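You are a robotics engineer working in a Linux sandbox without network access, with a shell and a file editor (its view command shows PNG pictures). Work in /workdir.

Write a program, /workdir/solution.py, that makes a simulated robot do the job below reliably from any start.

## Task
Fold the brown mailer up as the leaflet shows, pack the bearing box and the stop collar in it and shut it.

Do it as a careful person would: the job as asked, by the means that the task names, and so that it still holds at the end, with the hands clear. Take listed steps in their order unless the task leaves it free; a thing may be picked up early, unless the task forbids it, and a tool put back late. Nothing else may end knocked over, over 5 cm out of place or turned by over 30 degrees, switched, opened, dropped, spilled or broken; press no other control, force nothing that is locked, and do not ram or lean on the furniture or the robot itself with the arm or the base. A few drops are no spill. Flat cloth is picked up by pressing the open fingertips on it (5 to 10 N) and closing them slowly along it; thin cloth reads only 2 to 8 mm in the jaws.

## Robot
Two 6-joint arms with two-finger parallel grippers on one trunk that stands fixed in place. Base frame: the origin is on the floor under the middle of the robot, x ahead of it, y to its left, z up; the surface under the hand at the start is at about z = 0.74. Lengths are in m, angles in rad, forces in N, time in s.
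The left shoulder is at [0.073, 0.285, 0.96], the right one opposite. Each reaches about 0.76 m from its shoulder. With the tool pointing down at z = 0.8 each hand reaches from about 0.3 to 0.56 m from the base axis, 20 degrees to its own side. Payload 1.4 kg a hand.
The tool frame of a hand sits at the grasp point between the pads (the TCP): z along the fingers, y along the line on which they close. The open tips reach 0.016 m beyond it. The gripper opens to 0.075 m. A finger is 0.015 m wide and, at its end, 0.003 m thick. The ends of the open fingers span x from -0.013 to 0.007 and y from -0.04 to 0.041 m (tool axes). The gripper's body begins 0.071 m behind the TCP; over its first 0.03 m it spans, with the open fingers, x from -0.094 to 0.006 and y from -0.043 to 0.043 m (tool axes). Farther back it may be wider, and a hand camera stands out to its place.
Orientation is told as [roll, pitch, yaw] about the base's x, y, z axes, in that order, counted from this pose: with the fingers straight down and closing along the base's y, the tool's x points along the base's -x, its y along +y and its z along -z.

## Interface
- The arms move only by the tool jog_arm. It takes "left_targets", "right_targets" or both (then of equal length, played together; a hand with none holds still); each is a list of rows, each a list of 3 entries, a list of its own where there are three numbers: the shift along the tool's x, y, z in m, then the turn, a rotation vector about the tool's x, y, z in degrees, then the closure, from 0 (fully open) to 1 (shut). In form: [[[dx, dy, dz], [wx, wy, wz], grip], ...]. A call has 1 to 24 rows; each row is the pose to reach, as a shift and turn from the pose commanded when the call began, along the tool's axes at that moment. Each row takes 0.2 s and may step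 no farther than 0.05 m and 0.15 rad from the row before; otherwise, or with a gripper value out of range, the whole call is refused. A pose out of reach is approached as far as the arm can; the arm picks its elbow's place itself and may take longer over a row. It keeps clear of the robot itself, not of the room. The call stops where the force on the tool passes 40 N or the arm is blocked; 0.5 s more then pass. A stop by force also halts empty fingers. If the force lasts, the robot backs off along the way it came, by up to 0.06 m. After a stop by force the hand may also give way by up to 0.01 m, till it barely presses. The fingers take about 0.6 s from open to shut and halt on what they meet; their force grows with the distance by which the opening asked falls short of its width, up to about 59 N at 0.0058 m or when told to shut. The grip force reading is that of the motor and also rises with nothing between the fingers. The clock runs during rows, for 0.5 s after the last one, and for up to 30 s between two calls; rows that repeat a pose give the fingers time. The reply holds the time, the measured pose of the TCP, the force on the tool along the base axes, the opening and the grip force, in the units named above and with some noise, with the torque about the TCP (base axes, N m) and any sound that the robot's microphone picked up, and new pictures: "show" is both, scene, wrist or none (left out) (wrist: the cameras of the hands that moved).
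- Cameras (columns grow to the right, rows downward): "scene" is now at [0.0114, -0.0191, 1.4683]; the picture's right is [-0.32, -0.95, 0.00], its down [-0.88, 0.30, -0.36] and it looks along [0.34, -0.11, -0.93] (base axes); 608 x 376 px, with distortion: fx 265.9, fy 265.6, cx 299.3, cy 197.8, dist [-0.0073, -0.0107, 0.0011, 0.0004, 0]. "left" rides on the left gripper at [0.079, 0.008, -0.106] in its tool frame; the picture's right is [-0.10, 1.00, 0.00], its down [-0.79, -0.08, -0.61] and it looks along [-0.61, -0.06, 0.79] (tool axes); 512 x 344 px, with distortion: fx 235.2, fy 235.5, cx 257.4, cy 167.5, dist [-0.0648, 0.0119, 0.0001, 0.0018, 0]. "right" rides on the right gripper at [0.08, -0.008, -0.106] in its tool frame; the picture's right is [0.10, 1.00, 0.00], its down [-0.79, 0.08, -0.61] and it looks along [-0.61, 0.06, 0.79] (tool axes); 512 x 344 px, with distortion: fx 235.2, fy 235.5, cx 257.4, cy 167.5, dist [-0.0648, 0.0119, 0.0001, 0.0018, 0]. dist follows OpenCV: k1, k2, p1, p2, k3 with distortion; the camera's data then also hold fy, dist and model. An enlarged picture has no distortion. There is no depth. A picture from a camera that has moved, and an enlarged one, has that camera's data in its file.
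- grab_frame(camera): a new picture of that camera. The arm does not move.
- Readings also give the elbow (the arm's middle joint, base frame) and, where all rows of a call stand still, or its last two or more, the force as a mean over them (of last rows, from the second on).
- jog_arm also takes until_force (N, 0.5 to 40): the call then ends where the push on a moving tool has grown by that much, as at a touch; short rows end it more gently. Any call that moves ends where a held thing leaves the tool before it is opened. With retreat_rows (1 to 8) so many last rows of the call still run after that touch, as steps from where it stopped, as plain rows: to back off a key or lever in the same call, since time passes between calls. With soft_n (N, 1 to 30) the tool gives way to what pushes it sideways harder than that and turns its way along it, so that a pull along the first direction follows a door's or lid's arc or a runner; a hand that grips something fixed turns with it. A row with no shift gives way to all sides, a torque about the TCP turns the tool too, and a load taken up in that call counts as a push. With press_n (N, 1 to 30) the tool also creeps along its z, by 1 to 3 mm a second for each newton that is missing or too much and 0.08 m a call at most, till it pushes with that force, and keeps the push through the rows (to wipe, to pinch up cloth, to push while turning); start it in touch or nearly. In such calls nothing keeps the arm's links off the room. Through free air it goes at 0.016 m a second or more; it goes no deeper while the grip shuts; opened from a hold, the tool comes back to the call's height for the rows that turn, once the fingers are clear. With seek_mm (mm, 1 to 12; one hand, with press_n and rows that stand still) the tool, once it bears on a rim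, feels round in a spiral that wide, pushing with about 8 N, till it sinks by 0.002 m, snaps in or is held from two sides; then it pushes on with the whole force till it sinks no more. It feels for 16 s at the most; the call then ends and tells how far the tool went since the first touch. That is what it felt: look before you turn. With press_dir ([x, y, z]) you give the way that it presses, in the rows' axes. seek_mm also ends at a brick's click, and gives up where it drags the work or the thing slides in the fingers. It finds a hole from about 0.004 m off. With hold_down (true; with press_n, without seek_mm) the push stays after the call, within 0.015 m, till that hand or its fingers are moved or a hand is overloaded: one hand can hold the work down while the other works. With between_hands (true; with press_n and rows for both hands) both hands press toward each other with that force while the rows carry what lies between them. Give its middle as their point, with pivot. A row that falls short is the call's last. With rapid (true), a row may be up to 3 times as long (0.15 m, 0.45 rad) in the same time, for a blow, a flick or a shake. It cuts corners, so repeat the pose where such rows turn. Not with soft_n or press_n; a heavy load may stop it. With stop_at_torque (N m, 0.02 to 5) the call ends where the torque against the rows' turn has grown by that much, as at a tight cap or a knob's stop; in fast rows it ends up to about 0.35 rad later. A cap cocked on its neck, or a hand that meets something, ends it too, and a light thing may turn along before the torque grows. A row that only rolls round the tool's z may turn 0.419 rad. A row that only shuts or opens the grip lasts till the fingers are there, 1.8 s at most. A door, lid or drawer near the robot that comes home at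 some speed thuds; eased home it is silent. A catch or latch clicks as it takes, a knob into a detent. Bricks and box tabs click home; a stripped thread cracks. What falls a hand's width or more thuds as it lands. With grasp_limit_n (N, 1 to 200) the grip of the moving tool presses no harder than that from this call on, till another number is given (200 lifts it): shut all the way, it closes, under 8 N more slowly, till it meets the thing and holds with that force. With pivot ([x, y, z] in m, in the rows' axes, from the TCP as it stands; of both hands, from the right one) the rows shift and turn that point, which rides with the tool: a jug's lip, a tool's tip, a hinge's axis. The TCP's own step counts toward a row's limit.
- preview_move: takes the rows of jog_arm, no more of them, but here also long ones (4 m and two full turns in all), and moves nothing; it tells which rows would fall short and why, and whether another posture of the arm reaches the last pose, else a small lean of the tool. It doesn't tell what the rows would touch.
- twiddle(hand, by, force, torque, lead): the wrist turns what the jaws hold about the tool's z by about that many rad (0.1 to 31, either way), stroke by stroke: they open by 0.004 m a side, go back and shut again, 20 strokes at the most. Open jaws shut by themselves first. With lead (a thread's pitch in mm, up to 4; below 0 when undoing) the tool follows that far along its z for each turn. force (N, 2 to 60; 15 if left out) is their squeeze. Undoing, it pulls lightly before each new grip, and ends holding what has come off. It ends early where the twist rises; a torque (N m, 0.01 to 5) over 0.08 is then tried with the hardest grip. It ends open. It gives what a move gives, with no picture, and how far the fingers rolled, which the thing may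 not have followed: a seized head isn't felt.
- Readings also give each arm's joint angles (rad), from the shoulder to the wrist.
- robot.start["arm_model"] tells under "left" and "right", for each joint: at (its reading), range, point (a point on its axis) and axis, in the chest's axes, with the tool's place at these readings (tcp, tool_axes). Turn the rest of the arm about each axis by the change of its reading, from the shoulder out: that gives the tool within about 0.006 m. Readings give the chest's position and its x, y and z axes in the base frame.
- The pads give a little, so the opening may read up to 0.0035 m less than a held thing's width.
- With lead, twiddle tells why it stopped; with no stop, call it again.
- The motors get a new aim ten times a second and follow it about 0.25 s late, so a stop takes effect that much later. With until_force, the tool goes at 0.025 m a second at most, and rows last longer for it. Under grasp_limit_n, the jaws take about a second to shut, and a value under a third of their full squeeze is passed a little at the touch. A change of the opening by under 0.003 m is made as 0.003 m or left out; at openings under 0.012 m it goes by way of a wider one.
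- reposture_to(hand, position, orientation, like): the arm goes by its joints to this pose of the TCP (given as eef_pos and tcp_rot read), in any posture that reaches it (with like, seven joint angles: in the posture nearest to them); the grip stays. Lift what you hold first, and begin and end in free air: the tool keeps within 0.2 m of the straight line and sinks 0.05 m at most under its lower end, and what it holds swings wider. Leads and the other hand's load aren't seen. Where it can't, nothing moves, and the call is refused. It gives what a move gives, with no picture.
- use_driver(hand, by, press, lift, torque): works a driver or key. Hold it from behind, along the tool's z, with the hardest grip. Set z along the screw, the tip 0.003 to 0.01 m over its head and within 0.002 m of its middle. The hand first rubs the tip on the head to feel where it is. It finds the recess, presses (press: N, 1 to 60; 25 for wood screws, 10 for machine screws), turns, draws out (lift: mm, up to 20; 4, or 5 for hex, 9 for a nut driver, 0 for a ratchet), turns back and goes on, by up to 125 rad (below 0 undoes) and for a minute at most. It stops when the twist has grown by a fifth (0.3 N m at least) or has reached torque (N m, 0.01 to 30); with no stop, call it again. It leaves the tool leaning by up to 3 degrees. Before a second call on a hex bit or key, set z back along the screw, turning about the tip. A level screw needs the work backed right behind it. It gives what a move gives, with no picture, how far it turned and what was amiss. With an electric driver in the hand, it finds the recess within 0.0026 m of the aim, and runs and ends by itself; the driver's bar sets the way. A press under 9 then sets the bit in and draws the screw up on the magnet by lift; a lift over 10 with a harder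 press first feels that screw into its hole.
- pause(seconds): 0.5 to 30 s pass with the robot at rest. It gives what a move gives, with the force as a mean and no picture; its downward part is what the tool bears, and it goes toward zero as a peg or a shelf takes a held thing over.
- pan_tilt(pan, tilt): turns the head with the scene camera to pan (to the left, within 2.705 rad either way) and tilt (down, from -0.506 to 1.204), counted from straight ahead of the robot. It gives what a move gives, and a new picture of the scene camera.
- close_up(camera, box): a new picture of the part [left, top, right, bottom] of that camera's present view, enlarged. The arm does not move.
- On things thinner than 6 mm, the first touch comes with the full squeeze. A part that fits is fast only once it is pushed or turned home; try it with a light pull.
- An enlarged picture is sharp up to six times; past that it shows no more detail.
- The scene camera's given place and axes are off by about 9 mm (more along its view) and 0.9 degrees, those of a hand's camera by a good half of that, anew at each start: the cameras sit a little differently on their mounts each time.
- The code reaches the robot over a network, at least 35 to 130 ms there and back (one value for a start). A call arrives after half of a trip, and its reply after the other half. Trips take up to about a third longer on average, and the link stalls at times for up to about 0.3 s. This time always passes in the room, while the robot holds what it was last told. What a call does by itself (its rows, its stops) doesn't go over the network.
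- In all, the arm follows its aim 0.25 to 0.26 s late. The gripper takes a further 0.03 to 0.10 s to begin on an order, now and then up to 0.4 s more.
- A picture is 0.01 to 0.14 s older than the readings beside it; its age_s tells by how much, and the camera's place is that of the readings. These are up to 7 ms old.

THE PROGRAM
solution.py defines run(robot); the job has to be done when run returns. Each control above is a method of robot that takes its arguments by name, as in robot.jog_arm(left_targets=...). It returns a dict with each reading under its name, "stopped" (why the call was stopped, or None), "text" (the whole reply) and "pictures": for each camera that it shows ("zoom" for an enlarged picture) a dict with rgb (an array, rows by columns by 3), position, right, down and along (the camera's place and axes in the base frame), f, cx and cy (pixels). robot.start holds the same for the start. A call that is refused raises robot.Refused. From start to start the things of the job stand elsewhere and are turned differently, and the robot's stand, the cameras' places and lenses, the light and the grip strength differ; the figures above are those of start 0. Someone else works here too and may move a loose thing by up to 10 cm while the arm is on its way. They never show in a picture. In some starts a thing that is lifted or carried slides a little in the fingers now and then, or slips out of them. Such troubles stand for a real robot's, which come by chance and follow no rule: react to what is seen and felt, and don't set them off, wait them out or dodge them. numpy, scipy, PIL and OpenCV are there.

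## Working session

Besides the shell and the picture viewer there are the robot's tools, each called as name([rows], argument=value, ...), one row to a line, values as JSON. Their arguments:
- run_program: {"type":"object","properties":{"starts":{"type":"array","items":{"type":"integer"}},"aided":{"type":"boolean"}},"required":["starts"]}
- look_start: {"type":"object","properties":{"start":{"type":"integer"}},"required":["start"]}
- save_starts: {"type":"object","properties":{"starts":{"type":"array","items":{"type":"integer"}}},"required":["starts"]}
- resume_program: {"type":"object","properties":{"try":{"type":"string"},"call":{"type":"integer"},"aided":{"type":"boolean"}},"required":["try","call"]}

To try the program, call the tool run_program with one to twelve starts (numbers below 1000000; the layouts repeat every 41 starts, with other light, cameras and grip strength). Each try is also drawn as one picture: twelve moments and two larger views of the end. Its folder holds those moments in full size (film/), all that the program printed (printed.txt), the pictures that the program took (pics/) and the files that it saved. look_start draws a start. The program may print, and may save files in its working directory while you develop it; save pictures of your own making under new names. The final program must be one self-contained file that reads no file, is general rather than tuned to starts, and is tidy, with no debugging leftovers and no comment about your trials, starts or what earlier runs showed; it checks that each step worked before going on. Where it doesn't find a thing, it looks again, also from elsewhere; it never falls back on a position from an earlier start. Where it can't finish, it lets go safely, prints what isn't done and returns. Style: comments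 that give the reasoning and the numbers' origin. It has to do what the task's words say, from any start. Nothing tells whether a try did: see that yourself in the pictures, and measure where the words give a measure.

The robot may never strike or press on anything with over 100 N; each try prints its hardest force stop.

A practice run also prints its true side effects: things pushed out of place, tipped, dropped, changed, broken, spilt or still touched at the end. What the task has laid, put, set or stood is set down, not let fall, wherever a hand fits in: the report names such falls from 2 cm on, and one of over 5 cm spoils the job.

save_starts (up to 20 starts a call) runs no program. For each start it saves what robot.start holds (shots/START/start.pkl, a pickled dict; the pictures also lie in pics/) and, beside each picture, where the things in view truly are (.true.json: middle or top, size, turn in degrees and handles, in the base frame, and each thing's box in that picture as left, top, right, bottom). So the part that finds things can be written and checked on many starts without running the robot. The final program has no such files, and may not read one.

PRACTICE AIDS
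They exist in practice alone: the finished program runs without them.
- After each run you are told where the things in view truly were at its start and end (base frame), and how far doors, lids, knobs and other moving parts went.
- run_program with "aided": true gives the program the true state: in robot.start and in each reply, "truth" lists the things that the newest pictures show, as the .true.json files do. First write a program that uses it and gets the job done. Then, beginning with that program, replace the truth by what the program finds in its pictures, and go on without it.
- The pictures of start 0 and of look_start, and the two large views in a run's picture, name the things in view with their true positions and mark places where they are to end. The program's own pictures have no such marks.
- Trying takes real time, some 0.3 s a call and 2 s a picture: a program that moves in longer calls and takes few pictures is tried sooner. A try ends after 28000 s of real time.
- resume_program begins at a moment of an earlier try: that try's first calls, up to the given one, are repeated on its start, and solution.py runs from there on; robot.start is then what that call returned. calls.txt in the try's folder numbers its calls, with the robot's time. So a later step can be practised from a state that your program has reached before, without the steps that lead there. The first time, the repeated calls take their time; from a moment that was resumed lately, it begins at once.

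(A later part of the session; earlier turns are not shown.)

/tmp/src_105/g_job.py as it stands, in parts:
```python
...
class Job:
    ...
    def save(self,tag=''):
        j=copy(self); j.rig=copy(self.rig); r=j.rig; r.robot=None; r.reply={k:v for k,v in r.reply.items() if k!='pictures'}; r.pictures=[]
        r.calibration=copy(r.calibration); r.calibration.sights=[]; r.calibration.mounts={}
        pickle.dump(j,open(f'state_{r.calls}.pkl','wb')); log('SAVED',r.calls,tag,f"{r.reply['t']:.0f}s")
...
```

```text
truly, at the end (base frame, m): brown mailer middle [0.398, -0.028, 0.741], turned -94.0 degrees; bearing box middle [0.395, -0.004, 0.752], turned -94.0 degrees; brown mailer right wall top middle [0.392, -0.118, 0.805], turned to 88.7 degrees (shut 90.0, open 0.0); brown mailer left wall top middle [0.405, 0.062, 0.805], turned to 88.5 degrees (shut 90.0, open 0.0); brown mailer left front ear middle [0.373, 0.065, 0.772], turned to 89.5 degrees (shut 90.0, open 0.0); brown mailer right outer wall middle [0.391, -0.121, 0.773], turned to 89.6 degrees (shut 90.0, open 0.0); brown mailer right front ear middle [0.36, -0.115, 0.772], turned to 89.5 degrees (shut 90.0, open 0.0); brown mailer left outer wall middle [0.405, 0.066, 0.773], turned to 89.6 degrees (shut 90.0, open 0.0); brown mailer right inner wall middle [0.392, -0.114, 0.774], turned to 90.7 degrees (shut 90.0, open 0.0); brown mailer right lid wing middle [0.393, -0.109, 0.779], turned to 92.2 degrees (shut 90.0, open 0.0); brown mailer left inner wall middle [0.404, 0.059, 0.774], turned to 90.8 degrees (shut 90.0, open 0.0); brown mailer left lid wing middle [0.405, 0.053, 0.779], turned to 91.5 degrees (shut 90.0, open 0.0); brown mailer lid middle [0.398, -0.028, 0.802], turned to 91.2 degrees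 (shut 90.0, open 0.0); brown mailer front wall middle [0.341, -0.024, 0.773], turned to 89.2 degrees (shut 90.0, open 0.0); brown mailer tuck flap middle [0.344, -0.024, 0.772], turned to 88.4 degrees (shut 90.0, open 0.0); brown mailer back wall middle [0.454, -0.032, 0.773], turned to 91.2 degrees (shut 90.0, open 0.0)
truly, parts that move: brown mailer left wall top turns from 90 (shut) to 0 (open) degrees: 0 at the start, -0.5 to 97.8 on the way, 88.5 at the end; brown mailer right back ear turns from 90 (shut) to 0 (open) degrees: 0 at the start, -78.4 to 166.3 on the way, 89.5 at the end; brown mailer left outer wall turns from 90 (shut) to 0 (open) degrees: -0 at the start, -1.8 to 90.4 on the way, 89.6 at the end; brown mailer left inner wall turns from 90 (shut) to 0 (open) degrees: 0 at the start, 0 to 110.5 on the way, 90.8 at the end; brown mailer right lid wing turns from 90 (shut) to 0 (open) degrees: 0 at the start, 0 to 170.9 on the way, 92.2 at the end; brown mailer left front ear turns from 90 (shut) to 0 (open) degrees: -0 at the start, -75.2 to 170.5 on the way, 89.5 at the end; brown mailer right outer wall turns from 90 (shut) to 0 (open) degrees: -0 at the start, -1.2 to 90.4 on the way, 89.6 at the end; brown mailer left back ear turns from 90 (shut) to 0 (open) degrees: 0 at the start, -78.4 to 166.9 on the way, 89.5 at the end
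The mailer is folded, packed and shut.

start 2088: the program ran to its end; ended at 1038 s after 541 calls; force stops 0; side effects: none; picture: runs/106_start2088/film.png
truly, at the start (base frame, m): brown mailer middle [0.392, -0.019, 0.741], turned -9.0 degrees; bearing box middle [0.544, 0.472, 0.749], turned 97.0 degrees; brown mailer inside top [0.393, -0.015, 0.743], turned -9.0 degrees; stop collar middle [0.462, -0.172, 0.748], turned 116.0 degrees; brown mailer front wall middle [0.379, -0.106, 0.741], turned to 0.0 degrees (shut 90.0, open 0.0); brown mailer left front ear middle [0.265, -0.087, 0.741], turned to -0.0 degrees (shut 90.0, open 0.0); brown mailer tuck flap middle [0.43, 0.236, 0.741], turned to -0.0 degrees (shut 90.0, open 0.0); brown mailer right front ear middle [0.493, -0.122, 0.741], turned to -0.0 degrees (shut 90.0, open 0.0); brown mailer left lid wing middle [0.314, 0.17, 0.741], turned to 0.0 degrees (shut 90.0, open 0.0)
truly, at the end (base frame, m): brown mailer middle [0.367, 0.004, 0.741], turned -85.0 degrees; bearing box middle [0.356, 0.026, 0.752], turned 95.0 degrees; brown mailer left wall top middle [0.36, 0.094, 0.805], turned to 87.6 degrees (shut 90.0, open 0.0); brown mailer right wall top middle [0.375, -0.086, 0.805], turned to 88.4 degrees (shut 90.0, open 0.0); brown mailer left outer wall middle [0.36, 0.097, 0.773], turned to 89.6 degrees (shut 90.0, open 0.0); brown mailer right front ear middle [0.343, -0.089, 0.772], turned to 89.5 degrees (shut 90.0, open 0.0); brown mailer right outer wall middle [0.375, -0.089, 0.773], turned to 89.6 degrees (shut 90.0, open 0.0); brown mailer left front ear middle [0.328, 0.091, 0.772], turned to 89.5 degrees (shut 90.0, open 0.0); brown mailer left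 inner wall middle [0.36, 0.09, 0.774], turned to 91.7 degrees (shut 90.0, open 0.0); brown mailer left lid wing middle [0.362, 0.085, 0.779], turned to 91.4 degrees (shut 90.0, open 0.0); brown mailer right inner wall middle [0.374, -0.082, 0.774], turned to 90.9 degrees (shut 90.0, open 0.0); brown mailer right lid wing middle [0.375, -0.078, 0.779], turned to 90.4 degrees (shut 90.0, open 0.0); brown mailer lid middle [0.368, 0.004, 0.802], turned to 91.2 degrees (shut 90.0, open 0.0); brown mailer front wall middle [0.311, -0.001, 0.773], turned to 89.2 degrees (shut 90.0, open 0.0); brown mailer tuck flap middle [0.314, -0.001, 0.772], turned to 88.4 degrees (shut 90.0, open 0.0); brown mailer back wall middle [0.423, 0.008, 0.773], turned to 91.2 degrees (shut 90.0, open 0.0)
truly, parts that move: brown mailer front wall turns from 90 (shut) to 0 (open) degrees: 0 at the start, 0 to 162.3 on the way, 89.2 at the end; brown mailer left front ear turns from 90 (shut) to 0 (open) degrees: -0 at the start, -75.1 to 162.2 on the way, 89.5 at the end; brown mailer tuck flap turns from 90 (shut) to 0 (open) degrees: -0 at the start, -13.2 to 120 on the way, 88.4 at the end; brown mailer right front ear turns from 90 (shut) to 0 (open) degrees: -0 at the start, -75.1 to 154.1 on the way, 89.5 at the end; brown mailer left lid wing turns from 90 (shut) to 0 (open) degrees: 0 at the start, 0 to 170.3 on the way, 91.4 at the end; brown mailer left back ear turns from 90 (shut) to 0 (open) degrees: 0 at the start, -78 to 166.7 on the way, 89.5 at the end; brown mailer back wall turns from 90 (shut) to 0 (open) degrees: -0 at the start, -0 to 162.2 on the way, 91.2 at the end; brown mailer left outer wall turns from 90 (shut) to 0 (open) degrees: -0 at the start, -1.2 to 90.4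 on the way, 89.6 at the end
ear_in has not worked: right front ear at 10 degrees, front at 90 degrees, back at 79 degrees
The mailer is folded, packed and shut.

start 2089: the program ran to its end; ended at 911 s after 497 calls; force stops 0; side effects: none; picture: runs/106_start2089/film.png
truly, at the start (base frame, m): brown mailer middle [0.372, -0.109, 0.741], turned -109.0 degrees; bearing box middle [0.38, 0.301, 0.749], turned -173.0 degrees; brown mailer inside top [0.376, -0.111, 0.743], turned -109.0 degrees; stop collar middle [0.37, -0.409, 0.748], turned 89.0 degrees; brown mailer left front ear middle [0.327, 0.027, 0.741], turned to -0.0 degrees (shut 90.0, open 0.0); brown mailer left wall top middle [0.423, 0.042, 0.741], turned to 0.0 degrees (shut 90.0, open 0.0); brown mailer left inner wall middle [0.434, 0.075, 0.741], turned to 0.0 degrees (shut 90.0, open 0.0); brown mailer left outer wall middle [0.412, 0.009, 0.741], turned to -0.0 degrees (shut 90.0, open 0.0); brown mailer front wall middle [0.289, -0.082, 0.741], turned to 0.0 degrees (shut 90.0, open 0.0); brown mailer left back ear middle [0.491, -0.028, 0.741], turned to 0.0 degrees (shut 90.0, open 0.0); brown mailer back wall middle [0.456, -0.137, 0.741], turned to -0.0 degrees (shut 90.0, open 0.0); brown mailer right inner wall middle [0.311, -0.293, 0.741], turned to 0.0 degrees (shut 90.0, open 0.0); brown mailer right front ear middle [0.254, -0.191, 0.741], turned to -0.0 degrees (shut 90.0, open 0.0); brown mailer left lid wing middle [0.572, -0.065, 0.741], turned to 0.0 degrees (shut 90.0, open 0.0); brown mailer right wall top middle [0.322, -0.261, 0.741], turned to 0.0 degrees (shut 90.0, open 0.0); brown mailer right outer wall middle [0.333, -0.228, 0.741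], turned to -0.0 degrees (shut 90.0, open 0.0)
truly, at the end (base frame, m): brown mailer middle [0.417, -0.017, 0.741], turned -90.0 degrees; bearing box middle [0.412, 0.006, 0.752], turned 180.0 degrees; brown mailer right wall top middle [0.416, -0.107, 0.805], turned to 87.2 degrees (shut 90.0, open 0.0); brown mailer left wall top middle [0.417, 0.074, 0.805], turned to 87.6 degrees (shut 90.0, open 0.0); brown mailer right front ear middle [0.385, -0.107, 0.772], turned to 89.5 degrees (shut 90.0, open 0.0); brown mailer left front ear middle [0.386, 0.074, 0.772], turned to 89.5 degrees (shut 90.0, open 0.0); brown mailer right outer wall middle [0.416, -0.11, 0.773], turned to 89.6 degrees (shut 90.0, open 0.0); brown mailer left outer wall middle [0.417, 0.077, 0.773], turned to 89.6 degrees (shut 90.0, open 0.0); brown mailer right inner wall middle [0.416, -0.103, 0.774], turned to 92.2 degrees (shut 90.0, open 0.0); brown mailer right lid wing middle [0.417, -0.099, 0.779], turned to 89.9 degrees (shut 90.0, open 0.0); brown mailer left inner wall middle [0.417, 0.07, 0.774], turned to 91.8 degrees (shut 90.0, open 0.0); brown mailer left lid wing middle [0.418, 0.065, 0.779], turned to 90.4 degrees (shut 90.0, open 0.0); brown mailer lid middle [0.417, -0.017, 0.802], turned to 91.3 degrees (shut 90.0, open 0.0); brown mailer front wall middle [0.36, -0.016, 0.773], turned to 89.3 degrees (shut 90.0, open 0.0); brown mailer tuck flap middle [0.363, -0.016, 0.772], turned to 88.3 degrees (shut 90.0, open 0.0); brown mailer back wall middle [0.473, -0.017, 0.773], turned to 91.1 degrees (shut 90.0, open 0.0)
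truly, parts that move: brown mailer left front ear turns from 90 (shut) to 0 (open) degrees: -0 at the start, -74.3 to 163.1 on the way, 89.5 at the end; brown mailer left wall top turns from 90 (shut) to 0 (open) degrees: 0 at the start, -0.9 to 97.9 on the way, 87.6 at the end; brown mailer left inner wall turns from 90 (shut) to 0 (open) degrees: 0 at the start, 0 to 110.2 on the way, 91.8 at the end; brown mailer left outer wall turns from 90 (shut) to 0 (open) degrees: -0 at the start, -1.8 to 90.4 on the way, 89.6 at the end; brown mailer front wall turns from 90 (shut) to 0 (open) degrees: 0 at the start, 0 to 162.2 on the way, 89.3 at the end; brown mailer left back ear turns from 90 (shut) to 0 (open) degrees: 0 at the start, -78.5 to 171.1 on the way, 89.5 at the end; brown mailer back wall turns from 90 (shut) to 0 (open) degrees: -0 at the start, -0 to 162.4 on the way, 91.1 at the end; brown mailer right inner wall turns from 90 (shut) to 0 (open) degrees: 0 at the start, 0 to 110.4 on the way, 92.2 at the end
The mailer is folded, packed and shut.

start 2090: the program ran to its end; ended at 963 s after 524 calls; force stops 0; side effects: none; picture: runs/106_start2090/film.png
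truly, at the start (base frame, m): brown mailer middle [0.402, -0.028, 0.741], turned -63.0 degrees; bearing box middle [0.536, 0.287, 0.749], turned -86.0 degrees; brown mailer inside top [0.406, -0.026, 0.743], turned -63.0 degrees; stop collar middle [0.353, -0.32, 0.748], turned -107.0 degrees; brown mailer front wall middle [0.324, -0.067, 0.741], turned to 0.0 degrees (shut 90.0, open 0.0); brown mailer right front ear middle [0.376, -0.169, 0.741], turned to -0.0 degrees (shut 90.0, open 0.0); brown mailer right outer wall middle [0.458, -0.139, 0.741], turned to -0.0 degrees (shut 90.0, open 0.0); brown mailer right wall top middle [0.474, -0.171, 0.741], turned to 0.0 degrees (shut 90.0, open 0.0); brown mailer left front ear middle [0.273, 0.036, 0.741], turned to -0.0 degrees (shut 90.0, open 0.0); brown mailer right inner wall middle [0.489, -0.201, 0.741], turned to 0.0 degrees (shut 90.0, open 0.0); brown mailer left outer wall middle [0.346, 0.084, 0.741], turned to -0.0 degrees (shut 90.0, open 0.0); brown mailer right back ear middle [0.531, -0.091, 0.741], turned to 0.0 degrees (shut 90.0, open 0.0); brown mailer back wall middle [0.481, 0.012, 0.741], turned to -0.0 degrees (shut 90.0, open 0.0); brown mailer left wall top middle [0.33, 0.115, 0.741], turned to 0.0 degrees (shut 90.0, open 0.0); brown mailer left back ear middle [0.428, 0.114, 0.741], turned to 0.0 degrees (shut 90.0, open 0.0); brown mailer left inner wall middle [0.315, 0.146, 0.741], turned to 0.0 degrees (shut 90.0, open 0.0)
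truly, at the end (base frame, m): brown mailer middle [0.369, 0.003, 0.741], turned -87.0 degrees; bearing box middle [0.362, 0.026, 0.752], turned -87.0 degrees; brown mailer right wall top middle [0.373, -0.087, 0.805], turned to 87.0 degrees (shut 90.0, open 0.0); brown mailer left wall top middle [0.365, 0.093, 0.805], turned to 87.8 degrees (shut 90.0, open 0.0); brown mailer right outer wall middle [0.373, -0.09, 0.773], turned to 89.6 degrees (shut 90.0, open 0.0); brown mailer right front ear middle [0.341, -0.088, 0.772], turned to 89.5 degrees (shut 90.0, open 0.0); brown mailer left outer wall middle [0.364, 0.096, 0.773], turned to 89.6 degrees (shut 90.0, open 0.0); brown mailer left front ear middle [0.333, 0.092, 0.772], turned to 89.5 degrees (shut 90.0, open 0.0); brown mailer right inner wall middle [0.372, -0.083, 0.774], turned to 92.3 degrees (shut 90.0, open 0.0); brown mailer right lid wing middle [0.373, -0.079, 0.779], turned to 90.5 degrees (shut 90.0, open 0.0); brown mailer left inner wall middle [0.365, 0.089, 0.774], turned to 91.5 degrees (shut 90.0, open 0.0); brown mailer left lid wing middle [0.366, 0.084, 0.779], turned to 91.4 degrees (shut 90.0, open 0.0); brown mailer lid middle [0.369, 0.003, 0.802], turned to 91.2 degrees (shut 90.0, open 0.0); brown mailer front wall middle [0.312, 0.0, 0.773], turned to 89.2 degrees (shut 90.0, open 0.0); brown mailer tuck flap middle [0.315, 0.001, 0.772], turned to 88.4 degrees (shut 90.0, open 0.0); brown mailer back wall middle [0.424, 0.005, 0.773], turned to 91.2 degrees (shut 90.0, open 0.0)
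truly, parts that move: brown mailer front wall turns from 90 (shut) to 0 (open) degrees: 0 at the start, 0 to 160.4 on the way, 89.2 at the end; brown mailer right front ear turns from 90 (shut) to 0 (open) degrees: -0 at the start, -72.6 to 157.4 on the way, 89.5 at the end; brown mailer right outer wall turns from 90 (shut) to 0 (open) degrees: -0 at the start, -2 to 90.4 on the way, 89.6 at the end; brown mailer right wall top turns from 90 (shut) to 0 (open) degrees: 0 at the start, -0.3 to 97.9 on the way, 87 at the end; brown mailer left front ear turns from 90 (shut) to 0 (open) degrees: -0 at the start, -72.6 to 161 on the way, 89.5 at the end; brown mailer right inner wall turns from 90 (shut) to 0 (open) degrees: 0 at the start, -0.1 to 110.5 on the way, 92.3 at the end; brown mailer left outer wall turns from 90 (shut) to 0 (open) degrees: -0 at the start, -1.9 to 90.4 on the way, 89.6 at the end; brown mailer right back ear turns from 90 (shut) to 0 (open) degrees: 0 at the start, -78.5 to 168.2 on the way, 89.5 at the end
The mailer is folded, packed and shut.

start 2091: the program ran to its end; ended at 963 s after 520 calls; force stops 0; side effects: none; picture: runs/106_start2091/film.png
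truly, at the start (base frame, m): brown mailer middle [0.36, -0.095, 0.741], turned -21.0 degrees; bearing box middle [0.224, 0.201, 0.749], turned -160.0 degrees; brown mailer inside top [0.361, -0.091, 0.743], turned -21.0 degrees; stop collar middle [0.279, -0.403, 0.748], turned -154.0 degrees; brown mailer left back ear middle [0.283, 0.027, 0.741], turned to 0.0 degrees (shut 90.0, open 0.0); brown mailer left lid wing middle [0.323, 0.106, 0.741], turned to 0.0 degrees (shut 90.0, open 0.0); brown mailer left outer wall middle [0.243, -0.051, 0.741], turned to -0.0 degrees (shut 90.0, open 0.0); brown mailer left wall top middle [0.21, -0.039, 0.741], turned to -0.0 degrees (shut 90.0, open 0.0); brown mailer left inner wall middle [0.178, -0.027, 0.741], turned to 0.0 degrees (shut 90.0, open 0.0); brown mailer front wall middle [0.329, -0.177, 0.741], turned to 0.0 degrees (shut 90.0, open 0.0); brown mailer back wall middle [0.391, -0.012, 0.741], turned to -0.0 degrees (shut 90.0, open 0.0); brown mailer lid middle [0.421, 0.068, 0.741], turned to -0.0 degrees (shut 90.0, open 0.0); brown mailer left front ear middle [0.222, -0.136, 0.741], turned to -0.0 degrees (shut 90.0, open 0.0); brown mailer right front ear middle [0.437, -0.217, 0.741], turned to -0.0 degrees (shut 90.0, open 0.0); brown mailer tuck flap middle [0.45, 0.146, 0.741], turned to -0.0 degrees (shut 90.0, open 0.0); brown mailer right outer wall middle [0.477, -0.139, 0.741], turned to -0.0 degrees (shut 90.0, open 0.0)
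truly, at the end (base frame, m): brown mailer middle [0.356, -0.029, 0.741], turned -91.0 degrees; bearing box middle [0.348, -0.005, 0.752], turned 88.0 degrees; brown mailer right wall top middle [0.354, -0.119, 0.805], turned to 87.5 degrees (shut 90.0, open 0.0); brown mailer left wall top middle [0.358, 0.061, 0.805], turned to 87.6 degrees (shut 90.0, open 0.0); brown mailer right outer wall middle [0.354, -0.123, 0.773], turned to 89.6 degrees (shut 90.0, open 0.0); brown mailer left outer wall middle [0.358, 0.064, 0.773], turned to 89.6 degrees (shut 90.0, open 0.0); brown mailer left front ear middle [0.326, 0.061, 0.772], turned to 89.5 degrees (shut 90.0, open 0.0); brown mailer right front ear middle [0.322, -0.119, 0.772], turned to 89.5 degrees (shut 90.0, open 0.0); brown mailer right inner wall middle [0.354, -0.116, 0.774], turned to 91.9 degrees (shut 90.0, open 0.0); brown mailer right lid wing middle [0.355, -0.111, 0.779], turned to 90.4 degrees (shut 90.0, open 0.0); brown mailer left lid wing middle [0.359, 0.053, 0.779], turned to 90.0 degrees (shut 90.0, open 0.0); brown mailer left inner wall middle [0.358, 0.057, 0.774], turned to 91.8 degrees (shut 90.0, open 0.0); brown mailer lid middle [0.356, -0.029, 0.802], turned to 91.2 degrees (shut 90.0, open 0.0); brown mailer front wall middle [0.299, -0.028, 0.773], turned to 89.2 degrees (shut 90.0, open 0.0); brown mailer tuck flap middle [0.302, -0.028, 0.772], turned to 88.4 degrees (shut 90.0, open 0.0); brown mailer back wall middle [0.412, -0.03, 0.773], turned to 91.2 degrees (shut 90.0, open 0.0)
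truly, parts that move: brown mailer left back ear turns from 90 (shut) to 0 (open) degrees: 0 at the start, -78.3 to 160.8 on the way, 89.5 at the end; brown mailer left lid wing turns from 90 (shut) to 0 (open) degrees: 0 at the start, 0 to 169 on the way, 90 at the end; brown mailer left outer wall turns from 90 (shut) to 0 (open) degrees: -0 at the start, -1.4 to 90.4 on the way, 89.6 at the end; brown mailer left wall top turns from 90 (shut) to 0 (open) degrees: -0 at the start, -0.6 to 98 on the way, 87.6 at the end; brown mailer left inner wall turns from 90 (shut) to 0 (open) degrees: 0 at the start, 0 to 110.2 on the way, 91.8 at the end; brown mailer front wall turns from 90 (shut) to 0 (open) degrees: 0 at the start, 0 to 162.2 on the way, 89.2 at the end; brown mailer back wall turns from 90 (shut) to 0 (open) degrees: -0 at the start, -0 to 162.3 on the way, 91.2 at the end; brown mailer lid turns from 90 (shut) to 0 (open) degrees: -0 at the start, -60 to 91.2 on the way, 91.2 at the end
The mailer is folded, packed and shut.

start 2092: the program ran to its end; ended at 997 s after 533 calls; force stops 0; side effects: none; picture: runs/106_start2092/film.png
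truly, at the start (base frame, m): brown mailer middle [0.28, -0.018, 0.741], turned -105.0 degrees; bearing box middle [0.327, 0.3, 0.749], turned 162.0 degrees; brown mailer inside top [0.284, -0.019, 0.743], turned -105.0 degrees; stop collar middle [0.461, -0.359, 0.748], turned 2.0 degrees; brown mailer right back ear middle [0.333, -0.151, 0.741], turned to 0.0 degrees (shut 90.0, open 0.0); brown mailer right lid wing middle [0.421, -0.165, 0.741], turned to 0.0 degrees (shut 90.0, open 0.0); brown mailer right outer wall middle [0.247, -0.138, 0.741], turned to -0.0 degrees (shut 90.0, open 0.0); brown mailer right wall top middle [0.238, -0.172, 0.741], turned to 0.0 degrees (shut 90.0, open 0.0); brown mailer back wall middle [0.365, -0.041, 0.741], turned to -0.0 degrees (shut 90.0, open 0.0); brown mailer left wall top middle [0.322, 0.137, 0.741], turned to 0.0 degrees (shut 90.0, open 0.0); brown mailer left inner wall middle [0.331, 0.17, 0.741], turned to 0.0 degrees (shut 90.0, open 0.0); brown mailer left outer wall middle [0.313, 0.103, 0.741], turned to -0.0 degrees (shut 90.0, open 0.0); brown mailer right inner wall middle [0.229, -0.205, 0.741], turned to 0.0 degrees (shut 90.0, open 0.0); brown mailer lid middle [0.448, -0.064, 0.741], turned to -0.0 degrees (shut 90.0, open 0.0); brown mailer left front ear middle [0.227, 0.116, 0.741], turned to -0.0 degrees (shut 90.0, open 0.0); brown mailer left back ear middle [0.394, 0.07, 0.741], turned to 0.0 degrees (shut 90.0, open 0.0)
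truly, at the end (base frame, m): brown mailer middle [0.38, -0.024, 0.741], turned -90.0 degrees; bearing box middle [0.371, -0.003, 0.752], turned 90.0 degrees; brown mailer left wall top middle [0.38, 0.066, 0.804], turned to 93.0 degrees (shut 90.0, open 0.0); brown mailer right wall top middle [0.379, -0.115, 0.805], turned to 88.0 degrees (shut 90.0, open 0.0); brown mailer left outer wall middle [0.38, 0.069, 0.773], turned to 89.6 degrees (shut 90.0, open 0.0); brown mailer left front ear middle [0.348, 0.066, 0.772], turned to 89.5 degrees (shut 90.0, open 0.0); brown mailer right outer wall middle [0.379, -0.118, 0.773], turned to 89.6 degrees (shut 90.0, open 0.0); brown mailer right front ear middle [0.347, -0.114, 0.772], turned to 89.5 degrees (shut 90.0, open 0.0); brown mailer left lid wing middle [0.381, 0.057, 0.779], turned to 91.1 degrees (shut 90.0, open 0.0); brown mailer left inner wall middle [0.38, 0.062, 0.773], turned to 86.4 degrees (shut 90.0, open 0.0); brown mailer right inner wall middle [0.379, -0.111, 0.774], turned to 91.3 degrees (shut 90.0, open 0.0); brown mailer right lid wing middle [0.38, -0.106, 0.779], turned to 90.6 degrees (shut 90.0, open 0.0); brown mailer lid middle [0.38, -0.024, 0.802], turned to 91.2 degrees (shut 90.0, open 0.0); brown mailer front wall middle [0.323, -0.024, 0.773], turned to 89.2 degrees (shut 90.0, open 0.0); brown mailer tuck flap middle [0.326, -0.024, 0.772], turned to 88.4 degrees (shut 90.0, open 0.0); brown mailer back wall middle [0.436, -0.025, 0.773], turned to 91.2 degrees (shut 90.0, open 0.0)
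truly, parts that move: brown mailer right back ear turns from 90 (shut) to 0 (open) degrees: 0 at the start, -78.8 to 165 on the way, 89.5 at the end; brown mailer right lid wing turns from 90 (shut) to 0 (open) degrees: 0 at the start, 0 to 171.7 on the way, 90.6 at the end; brown mailer right outer wall turns from 90 (shut) to 0 (open) degrees: -0 at the start, -1 to 90.4 on the way, 89.6 at the end; brown mailer right wall top turns from 90 (shut) to 0 (open) degrees: 0 at the start, -0.9 to 97.9 on the way, 88 at the end; brown mailer back wall turns from 90 (shut) to 0 (open) degrees: -0 at the start, -0 to 162.6 on the way, 91.2 at the end; brown mailer left wall top turns from 90 (shut) to 0 (open) degrees: 0 at the start, -0.5 to 98 on the way, 93 at the end; brown mailer left inner wall turns from 90 (shut) to 0 (open) degrees: 0 at the start, 0 to 109.2 on the way, 86.4 at the end; brown mailer left outer wall turns from 90 (shut) to 0 (open) degrees: -0 at the start, -1.6 to 90.4 on the way, 89.6 at the end
The mailer is folded, packed and shut.

start 2093: the program ran to its end; ended at 1018 s after 529 calls; force stops 0; side effects: none; picture: runs/106_start2093/film.png
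truly, at the start (base frame, m): brown mailer middle [0.293, -0.071, 0.741], turned -122.0 degrees; bearing box middle [0.292, 0.217, 0.749], turned -45.0 degrees; brown mailer inside top [0.297, -0.073, 0.743], turned -122.0 degrees; stop collar middle [0.341, -0.411, 0.748], turned 61.0 degrees; brown mailer left front ear middle [0.282, 0.072, 0.741], turned to -0.0 degrees (shut 90.0, open 0.0); brown mailer front wall middle [0.219, -0.024, 0.741], turned to 0.0 degrees (shut 90.0, open 0.0); brown mailer left outer wall middle [0.36, 0.034, 0.741], turned to -0.0 degrees (shut 90.0, open 0.0); brown mailer left wall top middle [0.379, 0.064, 0.741], turned to 0.0 degrees (shut 90.0, open 0.0); brown mailer left inner wall middle [0.398, 0.093, 0.741], turned to 0.0 degrees (shut 90.0, open 0.0); brown mailer left back ear middle [0.428, -0.021, 0.741], turned to 0.0 degrees (shut 90.0, open 0.0); brown mailer back wall middle [0.368, -0.119, 0.741], turned to -0.0 degrees (shut 90.0, open 0.0); brown mailer right back ear middle [0.305, -0.215, 0.741], turned to 0.0 degrees (shut 90.0, open 0.0); brown mailer right front ear middle [0.159, -0.122, 0.741], turned to -0.0 degrees (shut 90.0, open 0.0); brown mailer right wall top middle [0.208, -0.206, 0.741], turned to 0.0 degrees (shut 90.0, open 0.0); brown mailer right inner wall middle [0.189, -0.235, 0.741], turned to 0.0 degrees (shut 90.0, open 0.0); brown mailer right outer wall middle [0.226, -0.177, 0.741], turned to -0.0 degrees (shut 90.0, open 0.0)
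truly, at the end (base frame, m): brown mailer middle [0.357, -0.001, 0.741], turned -93.0 degrees; brown mailer left wall top middle [0.362, 0.089, 0.805], turned to 87.1 degrees (shut 90.0, open 0.0); brown mailer right wall top middle [0.352, -0.091, 0.805], turned to 87.3 degrees (shut 90.0, open 0.0); brown mailer left outer wall middle [0.363, 0.092, 0.773], turned to 89.6 degrees (shut 90.0, open 0.0); brown mailer right outer wall middle [0.351, -0.095, 0.773], turned to 89.6 degrees (shut 90.0, open 0.0); brown mailer left front ear middle [0.331, 0.091, 0.772], turned to 89.5 degrees (shut 90.0, open 0.0); brown mailer left inner wall middle [0.362, 0.085, 0.774], turned to 92.2 degrees (shut 90.0, open 0.0); brown mailer left lid wing middle [0.363, 0.08, 0.779], turned to 91.1 degrees (shut 90.0, open 0.0); brown mailer right inner wall middle [0.352, -0.087, 0.774], turned to 92.1 degrees (shut 90.0, open 0.0); brown mailer right front ear middle [0.32, -0.089, 0.772], turned to 89.5 degrees (shut 90.0, open 0.0); brown mailer right lid wing middle [0.353, -0.082, 0.779], turned to 92.7 degrees (shut 90.0, open 0.0); brown mailer lid middle [0.357, -0.001, 0.802], turned to 91.2 degrees (shut 90.0, open 0.0); brown mailer front wall middle [0.3, 0.002, 0.773], turned to 89.2 degrees (shut 90.0, open 0.0); brown mailer tuck flap middle [0.303, 0.002, 0.772], turned to 88.4 degrees (shut 90.0, open 0.0); brown mailer back wall middle [0.413, -0.005, 0.773], turned to 91.2 degrees (shut 90.0, open 0.0)
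truly, parts that move: brown mailer left front ear turns from 90 (shut) to 0 (open) degrees: -0 at the start, -74.4 to 172 on the way, 89.5 at the end; brown mailer front wall turns from 90 (shut) to 0 (open) degrees: 0 at the start, 0 to 162.3 on the way, 89.2 at the end; brown mailer left outer wall turns from 90 (shut) to 0 (open) degrees: -0 at the start, -4.1 to 90.4 on the way, 89.6 at the end; brown mailer left wall top turns from 90 (shut) to 0 (open) degrees: 0 at the start, -0.3 to 98 on the way, 87.1 at the end; brown mailer left inner wall turns from 90 (shut) to 0 (open) degrees: 0 at the start, -0.1 to 110 on the way, 92.2 at the end; brown mailer left back ear turns from 90 (shut) to 0 (open) degrees: 0 at the start, -78.5 to 165.6 on the way, 89.5 at the end; brown mailer back wall turns from 90 (shut) to 0 (open) degrees: -0 at the start, -0 to 162.4 on the way, 91.2 at the end; brown mailer right back ear turns from 90 (shut) to 0 (open) degrees: 0 at the start, -78.5 to 163.9 on the way, 89.5 at the end
ear_in has not worked: left front ear at 85 degrees, front at 76 degrees, back at 80 degrees
The mailer is folded, packed and shut.

start 2094: the program ran to its end; ended at 1116 s after 589 calls; force stops 0; side effects: none; picture: runs/106_start2094/film.png
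truly, at the start (base frame, m): brown mailer middle [0.406, 0.012, 0.741], turned -102.0 degrees; bearing box middle [0.53, 0.283, 0.749], turned -60.0 degrees; brown mailer inside top [0.41, 0.011, 0.743], turned -102.0 degrees; stop collar middle [0.351, -0.25, 0.748], turned -42.0 degrees; brown mailer right front ear middle [0.298, -0.082, 0.741], turned to -0.0 degrees (shut 90.0, open 0.0); brown mailer right wall top middle [0.373, -0.144, 0.741], turned to 0.0 degrees (shut 90.0, open 0.0); brown mailer right outer wall middle [0.38, -0.11, 0.741], turned to -0.0 degrees (shut 90.0, open 0.0); brown mailer right inner wall middle [0.366, -0.178, 0.741], turned to 0.0 degrees (shut 90.0, open 0.0); brown mailer front wall middle [0.32, 0.03, 0.741], turned to 0.0 degrees (shut 90.0, open 0.0); brown mailer right back ear middle [0.467, -0.118, 0.741], turned to 0.0 degrees (shut 90.0, open 0.0); brown mailer back wall middle [0.492, -0.006, 0.741], turned to -0.0 degrees (shut 90.0, open 0.0); brown mailer left front ear middle [0.345, 0.143, 0.741], turned to -0.0 degrees (shut 90.0, open 0.0); brown mailer left outer wall middle [0.432, 0.134, 0.741], turned to -0.0 degrees (shut 90.0, open 0.0); brown mailer right lid wing middle [0.555, -0.127, 0.741], turned to 0.0 degrees (shut 90.0, open 0.0); brown mailer left wall top middle [0.439, 0.169, 0.741], turned to 0.0 degrees (shut 90.0, open 0.0); brown mailer lid middle [0.577, -0.024, 0.741], turned to -0.0 degrees (shut 90.0, open 0.0)
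truly, at the end (base frame, m): brown mailer middle [0.355, -0.043, 0.741], turned -94.0 degrees; bearing box middle [0.35, -0.02, 0.752], turned -93.0 degrees; brown mailer right wall top middle [0.349, -0.133, 0.805], turned to 87.0 degrees (shut 90.0, open 0.0); brown mailer left wall top middle [0.361, 0.047, 0.805], turned to 87.3 degrees (shut 90.0, open 0.0); brown mailer right outer wall middle [0.349, -0.136, 0.773], turned to 89.6 degrees (shut 90.0, open 0.0); brown mailer left outer wall middle [0.361, 0.051, 0.773], turned to 89.6 degrees (shut 90.0, open 0.0); brown mailer left front ear middle [0.329, 0.049, 0.772], turned to 89.5 degrees (shut 90.0, open 0.0); brown mailer right lid wing middle [0.351, -0.125, 0.779], turned to 90.2 degrees (shut 90.0, open 0.0); brown mailer right inner wall middle [0.349, -0.129, 0.774], turned to 92.4 degrees (shut 90.0, open 0.0); brown mailer right front ear middle [0.317, -0.131, 0.772], turned to 89.5 degrees (shut 90.0, open 0.0); brown mailer left inner wall middle [0.36, 0.043, 0.774], turned to 92.1 degrees (shut 90.0, open 0.0); brown mailer left lid wing middle [0.361, 0.038, 0.779], turned to 91.9 degrees (shut 90.0, open 0.0); brown mailer lid middle [0.355, -0.043, 0.802], turned to 91.2 degrees (shut 90.0, open 0.0); brown mailer front wall middle [0.298, -0.039, 0.773], turned to 89.2 degrees (shut 90.0, open 0.0); brown mailer tuck flap middle [0.301, -0.039, 0.772], turned to 88.4 degrees (shut 90.0, open 0.0); brown mailer back wall middle [0.411, -0.046, 0.773], turned to 91.2 degrees (shut 90.0, open 0.0)
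truly, parts that move: brown mailer right front ear turns from 90 (shut) to 0 (open) degrees: -0 at the start, -72.3 to 158.5 on the way, 89.5 at the end; brown mailer right wall top turns from 90 (shut) to 0 (open) degrees: 0 at the start, -1.3 to 97.8 on the way, 87 at the end; brown mailer right outer wall turns from 90 (shut) to 0 (open) degrees: -0 at the start, -0.6 to 90.4 on the way, 89.6 at the end; brown mailer right inner wall turns from 90 (shut) to 0 (open) degrees: 0 at the start, 0 to 110.2 on the way, 92.4 at the end; brown mailer front wall turns from 90 (shut) to 0 (open) degrees: 0 at the start, 0 to 159.9 on the way, 89.2 at the end; brown mailer right back ear turns from 90 (shut) to 0 (open) degrees: 0 at the start, -77.8 to 166.4 on the way, 89.5 at the end; brown mailer back wall turns from 90 (shut) to 0 (open) degrees: -0 at the start, -0 to 162.2 on the way, 91.2 at the end; brown mailer left front ear turns from 90 (shut) to 0 (open) degrees: -0 at the start, -72.3 to 165.3 on the way, 89.5 at the end
The mailer is folded, packed and shut.

start 2095: the program ran to its end; ended at 1050 s after 536 calls; force stops 0; side effects: none; picture: runs/106_start2095/film.png
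truly, at the start (base frame, m): brown mailer middle [0.382, -0.137, 0.741], turned 38.0 degrees; bearing box middle [0.399, 0.26, 0.749], turned 148.0 degrees; brown mailer inside top [0.38, -0.134, 0.743], turned 38.0 degrees; stop collar middle [0.259, -0.421, 0.748], turned -137.0 degrees; brown mailer left front ear middle [0.344, -0.276, 0.741], turned to -0.0 degrees (shut 90.0, open 0.0); brown mailer left wall top middle [0.256, -0.234, 0.741], turned to 0.0 degrees (shut 90.0, open 0.0); brown mailer left outer wall middle [0.284, -0.213, 0.741], turned to -0.0 degrees (shut 90.0, open 0.0); brown mailer left inner wall middle [0.229, -0.255, 0.741], turned to 0.0 degrees (shut 90.0, open 0.0); brown mailer front wall middle [0.436, -0.206, 0.741], turned to 0.0 degrees (shut 90.0, open 0.0); brown mailer left back ear middle [0.238, -0.138, 0.741], turned to 0.0 degrees (shut 90.0, open 0.0); brown mailer back wall middle [0.328, -0.067, 0.741], turned to -0.0 degrees (shut 90.0, open 0.0); brown mailer left lid wing middle [0.192, -0.063, 0.741], turned to 0.0 degrees (shut 90.0, open 0.0); brown mailer right front ear middle [0.526, -0.135, 0.741], turned to -0.0 degrees (shut 90.0, open 0.0); brown mailer right lid wing middle [0.359, 0.066, 0.741], turned to 0.0 degrees (shut 90.0, open 0.0); brown mailer tuck flap middle [0.225, 0.067, 0.741], turned to -0.0 degrees (shut 90.0, open 0.0); brown mailer right outer wall middle [0.481, -0.06, 0.741], turned to -0.0 degrees (shut 90.0, open 0.0)
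truly, at the end (base frame, m): brown mailer middle [0.387, -0.026, 0.741], turned -90.0 degrees; bearing box middle [0.382, -0.004, 0.752], turned -180.0 degrees; brown mailer right wall top middle [0.387, -0.116, 0.805], turned to 87.1 degrees (shut 90.0, open 0.0); brown mailer left wall top middle [0.388, 0.064, 0.805], turned to 87.7 degrees (shut 90.0, open 0.0); brown mailer right outer wall middle [0.387, -0.12, 0.773], turned to 89.6 degrees (shut 90.0, open 0.0); brown mailer right front ear middle [0.355, -0.116, 0.772], turned to 89.5 degrees (shut 90.0, open 0.0); brown mailer left front ear middle [0.356, 0.064, 0.772], turned to 89.5 degrees (shut 90.0, open 0.0); brown mailer left outer wall middle [0.388, 0.068, 0.773], turned to 89.6 degrees (shut 90.0, open 0.0); brown mailer right inner wall middle [0.387, -0.112, 0.774], turned to 92.2 degrees (shut 90.0, open 0.0); brown mailer right lid wing middle [0.388, -0.107, 0.779], turned to 91.8 degrees (shut 90.0, open 0.0); brown mailer left inner wall middle [0.388, 0.06, 0.774], turned to 91.6 degrees (shut 90.0, open 0.0); brown mailer left lid wing middle [0.389, 0.055, 0.779], turned to 91.7 degrees (shut 90.0, open 0.0); brown mailer lid middle [0.388, -0.026, 0.802], turned to 91.2 degrees (shut 90.0, open 0.0); brown mailer front wall middle [0.33, -0.026, 0.773], turned to 89.2 degrees (shut 90.0, open 0.0); brown mailer tuck flap middle [0.333, -0.026, 0.772], turned to 88.4 degrees (shut 90.0, open 0.0); brown mailer back wall middle [0.443, -0.026, 0.773], turned to 91.2 degrees (shut 90.0, open 0.0)
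truly, parts that move: brown mailer left front ear turns from 90 (shut) to 0 (open) degrees: -0 at the start, -75.6 to 164.2 on the way, 89.5 at the end; brown mailer left wall top turns from 90 (shut) to 0 (open) degrees: 0 at the start, -0.5 to 97.9 on the way, 87.7 at the end; brown mailer left outer wall turns from 90 (shut) to 0 (open) degrees: -0 at the start, -1.1 to 90.4 on the way, 89.6 at the end; brown mailer left inner wall turns from 90 (shut) to 0 (open) degrees: 0 at the start, -0.1 to 110.4 on the way, 91.6 at the end; brown mailer front wall turns from 90 (shut) to 0 (open) degrees: 0 at the start, 0 to 162.4 on the way, 89.2 at the end; brown mailer left back ear turns from 90 (shut) to 0 (open) degrees: 0 at the start, -78.7 to 168.3 on the way, 89.5 at the end; brown mailer back wall turns from 90 (shut) to 0 (open) degrees: -0 at the start, -0.1 to 162.5 on the way, 91.2 at the end; brown mailer left lid wing turns from 90 (shut) to 0 (open) degrees: 0 at the start, 0 to 170.2 on the way, 91.7 at the end
The mailer is folded, packed and shut.

start 2096: the program ran to its end; ended at 1043 s after 553 calls; force stops 0; side effects: none; picture: runs/106_start2096/film.png
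truly, at the start (base frame, m): brown mailer middle [0.248, 0.018, 0.741], turned -114.0 degrees; bearing box middle [0.2, 0.354, 0.749], turned -53.0 degrees; brown mailer inside top [0.252, 0.016, 0.743], turned -114.0 degrees; stop collar middle [0.353, -0.4, 0.748], turned 164.0 degrees; brown mailer left outer wall middle [0.3, 0.132, 0.741], turned to -0.0 degrees (shut 90.0, open 0.0); brown mailer left wall top middle [0.314, 0.164, 0.741], turned to 0.0 degrees (shut 90.0, open 0.0); brown mailer left back ear middle [0.374, 0.087, 0.741], turned to 0.0 degrees (shut 90.0, open 0.0); brown mailer left inner wall middle [0.328, 0.195, 0.741], turned to 0.0 degrees (shut 90.0, open 0.0); brown mailer left front ear middle [0.217, 0.159, 0.741], turned to -0.0 degrees (shut 90.0, open 0.0); brown mailer back wall middle [0.328, -0.019, 0.741], turned to -0.0 degrees (shut 90.0, open 0.0); brown mailer left lid wing middle [0.451, 0.041, 0.741], turned to 0.0 degrees (shut 90.0, open 0.0); brown mailer front wall middle [0.168, 0.054, 0.741], turned to 0.0 degrees (shut 90.0, open 0.0); brown mailer lid middle [0.407, -0.054, 0.741], turned to -0.0 degrees (shut 90.0, open 0.0); brown mailer right back ear middle [0.279, -0.123, 0.741], turned to 0.0 degrees (shut 90.0, open 0.0); brown mailer right outer wall middle [0.196, -0.096, 0.741], turned to -0.0 degrees (shut 90.0, open 0.0); brown mailer tuck flap middle [0.482, -0.089, 0.741], turned to -0.0 degrees (shut 90.0, open 0.0)
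truly, at the end (base frame, m): brown mailer middle [0.388, -0.031, 0.741], turned -90.0 degrees; bearing box middle [0.378, -0.007, 0.752], turned 179.0 degrees; brown mailer right wall top middle [0.387, -0.121, 0.805], turned to 87.6 degrees (shut 90.0, open 0.0); brown mailer left wall top middle [0.388, 0.059, 0.805], turned to 86.9 degrees (shut 90.0, open 0.0); brown mailer right outer wall middle [0.387, -0.124, 0.773], turned to 89.6 degrees (shut 90.0, open 0.0); brown mailer right front ear middle [0.355, -0.121, 0.772], turned to 89.5 degrees (shut 90.0, open 0.0); brown mailer left front ear middle [0.356, 0.059, 0.772], turned to 89.5 degrees (shut 90.0, open 0.0); brown mailer right inner wall middle [0.387, -0.117, 0.774], turned to 91.7 degrees (shut 90.0, open 0.0); brown mailer right lid wing middle [0.388, -0.113, 0.779], turned to 90.4 degrees (shut 90.0, open 0.0); brown mailer left outer wall middle [0.388, 0.063, 0.773], turned to 89.6 degrees (shut 90.0, open 0.0); brown mailer left inner wall middle [0.388, 0.056, 0.774], turned to 92.4 degrees (shut 90.0, open 0.0); brown mailer left lid wing middle [0.389, 0.051, 0.779], turned to 90.8 degrees (shut 90.0, open 0.0); brown mailer lid middle [0.388, -0.031, 0.802], turned to 91.2 degrees (shut 90.0, open 0.0); brown mailer front wall middle [0.331, -0.031, 0.773], turned to 89.2 degrees (shut 90.0, open 0.0); brown mailer tuck flap middle [0.334, -0.031, 0.772], turned to 88.4 degrees (shut 90.0, open 0.0); brown mailer back wall middle [0.443, -0.031, 0.773], turned to 91.2 degrees (shut 90.0, open 0.0)
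truly, parts that move: brown mailer left outer wall turns from 90 (shut) to 0 (open) degrees: -0 at the start, -1.5 to 90.4 on the way, 89.6 at the end; brown mailer left wall top turns from 90 (shut) to 0 (open) degrees: 0 at the start, -0.5 to 97.9 on the way, 86.9 at the end; brown mailer left back ear turns from 90 (shut) to 0 (open) degrees: 0 at the start, -76.5 to 167.4 on the way, 89.5 at the end; brown mailer left inner wall turns from 90 (shut) to 0 (open) degrees: 0 at the start, -0.3 to 110.4 on the way, 92.4 at the end; brown mailer left front ear turns from 90 (shut) to 0 (open) degrees: -0 at the start, -73.4 to 164.1 on the way, 89.5 at the end; brown mailer back wall turns from 90 (shut) to 0 (open) degrees: -0 at the start, -0.1 to 161.7 on the way, 91.2 at the end; brown mailer left lid wing turns from 90 (shut) to 0 (open) degrees: 0 at the start, 0 to 169.5 on the way, 90.8 at the end; brown mailer front wall turns from 90 (shut) to 0 (open) degrees: 0 at the start, 0 to 161 on the way, 89.2 at the end
The mailer is folded, packed and shut.
```

```bash
cd /workdir; cat > /tmp/mont_fin.py <<'E'
import sys,glob
from PIL import Image,ImageDraw
run=sys.argv[1]; ds=sorted(glob.glob(f'/workdir/runs/{run}_start*'))
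o=Image.new('RGB',(3*(240+330),4*170))
for k,d in enumerate(ds):
    x,y=(k%3)*570,(k//3)*170
    z=sorted(glob.glob(d+'/pics/*_zoom.png'))
    o.paste(Image.open(z[-3]).convert('RGB').resize((272,170)).crop((16,0,256,170)),(x,y))
    f=Image.open(sorted(glob.glob(d+'/film/*.png'))[-1]).convert('RGB')
    o.paste(f.crop((90,10,550,247)).resize((330,170)),(x+240,y))
    ImageDraw.Draw(o).text((x+2,y+2),d[-9:],fill='yellow')
o.save(f'/tmp/fin_{run}.png')
E
python /tmp/mont_fin.py 106; cmp solution.py /tmp/solution_105.py && echo same; grep -n -i "DEV\b\|truth\|pickle\|open(\|log(\|\.st(\|start [0-9]\|trial\|TODO" solution.py | head; sed -n 1,32p solution.py; tail -14 solution.py
```

```text
same
751:        slope = np.hypot(*np.gradient(np.log(cv2.GaussianBlur(light, (0, 0), 1) + 0.05)))
"""Folds the brown mailer as the leaflet shows, packs the bearing box and the stop collar, and shuts it.

The program goes about it in this way:
1. It finds the flat blank, and uses its known outline to calibrate both arms and all three cameras.
2. It finds the bench's edges, the leaflet and the goods, and rehearses every step in thought. That
   tells where on the bench each step has room, and whether the goods must first be moved aside.
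3. It does the steps in the leaflet's order, sliding the mailer to a better place where one needs it.
   After each step it measures the folds in a picture, and repeats a step that has not worked.

The arms are soft, so a waypoint holds both a true pose and the force to exert there; the command
is worked out from the joints' give. Lengths are in mm, angles in degrees and forces in N.
"""
from contextlib import suppress
from copy import copy
from functools import lru_cache

import cv2
import numpy as np
from scipy.optimize import least_squares
from scipy.spatial.transform import Rotation

TABLE = 740.0                       # height of the bench top in the base frame
SIDE = {'left': 1, 'right': -1}     # sign of each shoulder's y in the base frame
OTHER = {'left': 'right', 'right': 'left'}
UP = np.array([0.0, 0.0, 1.0])


class Failed(Exception):
    """A step did not work out and cannot be repeated with any hope."""


class Missed(Exception):
                self.fold(self.scripts)
            self.scripts = self.scripts[1:]


def run(robot):
    foreman = Foreman(robot)
    try:
        foreman.prepare()
        foreman.work()
        print('The mailer is folded, packed and shut.')
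    except Exception as trouble:    # whatever went wrong, the hands are not left pressing on anything
        foreman.retreat()
        steps = ', '.join(' '.join(script.step).replace('_', ' ') for script in foreman.scripts)
        print(f'Gave up: {trouble}. Not done: {steps or "all of the folding, packing and shutting"}.')
```

View /tmp/fin_106.png

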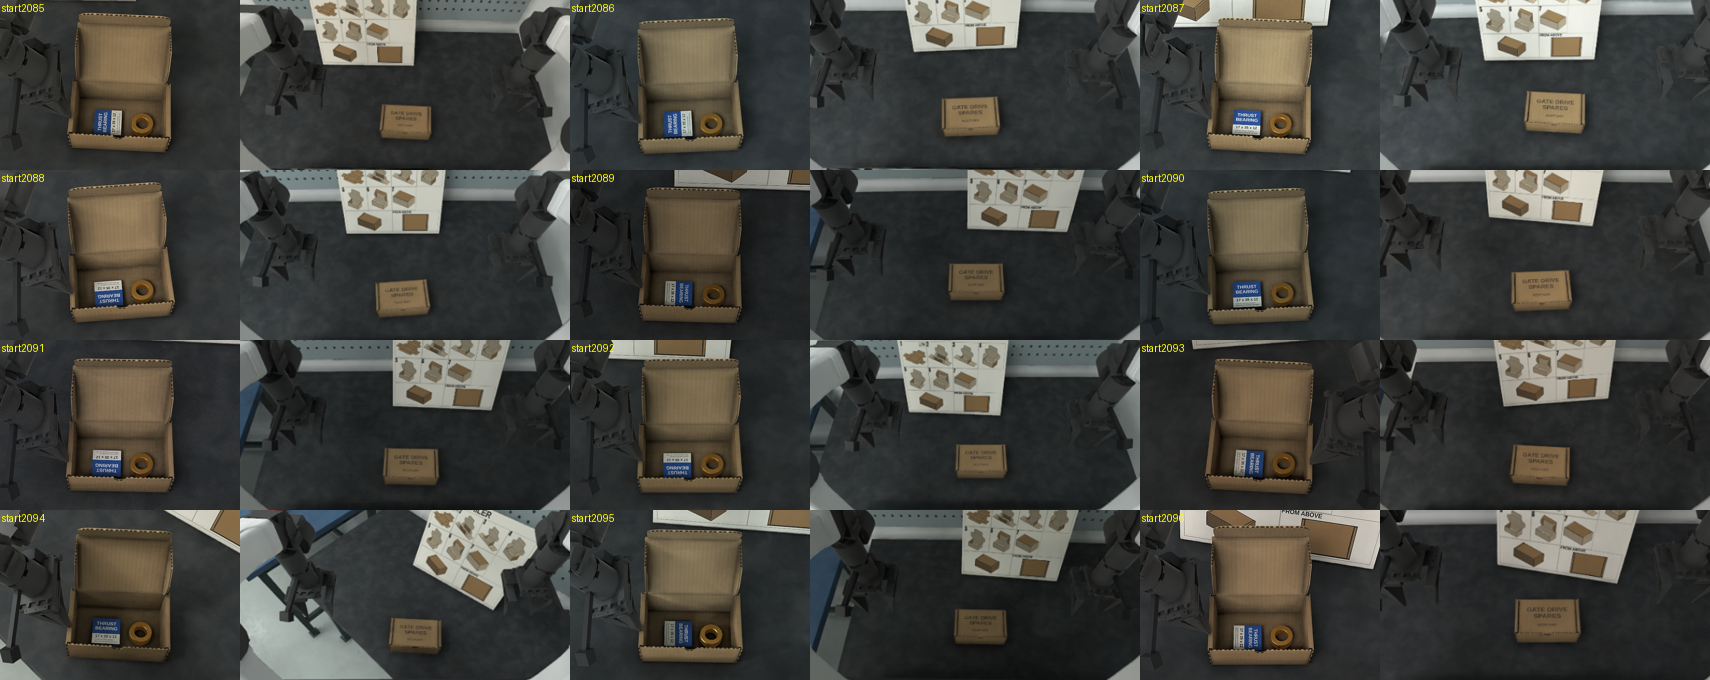

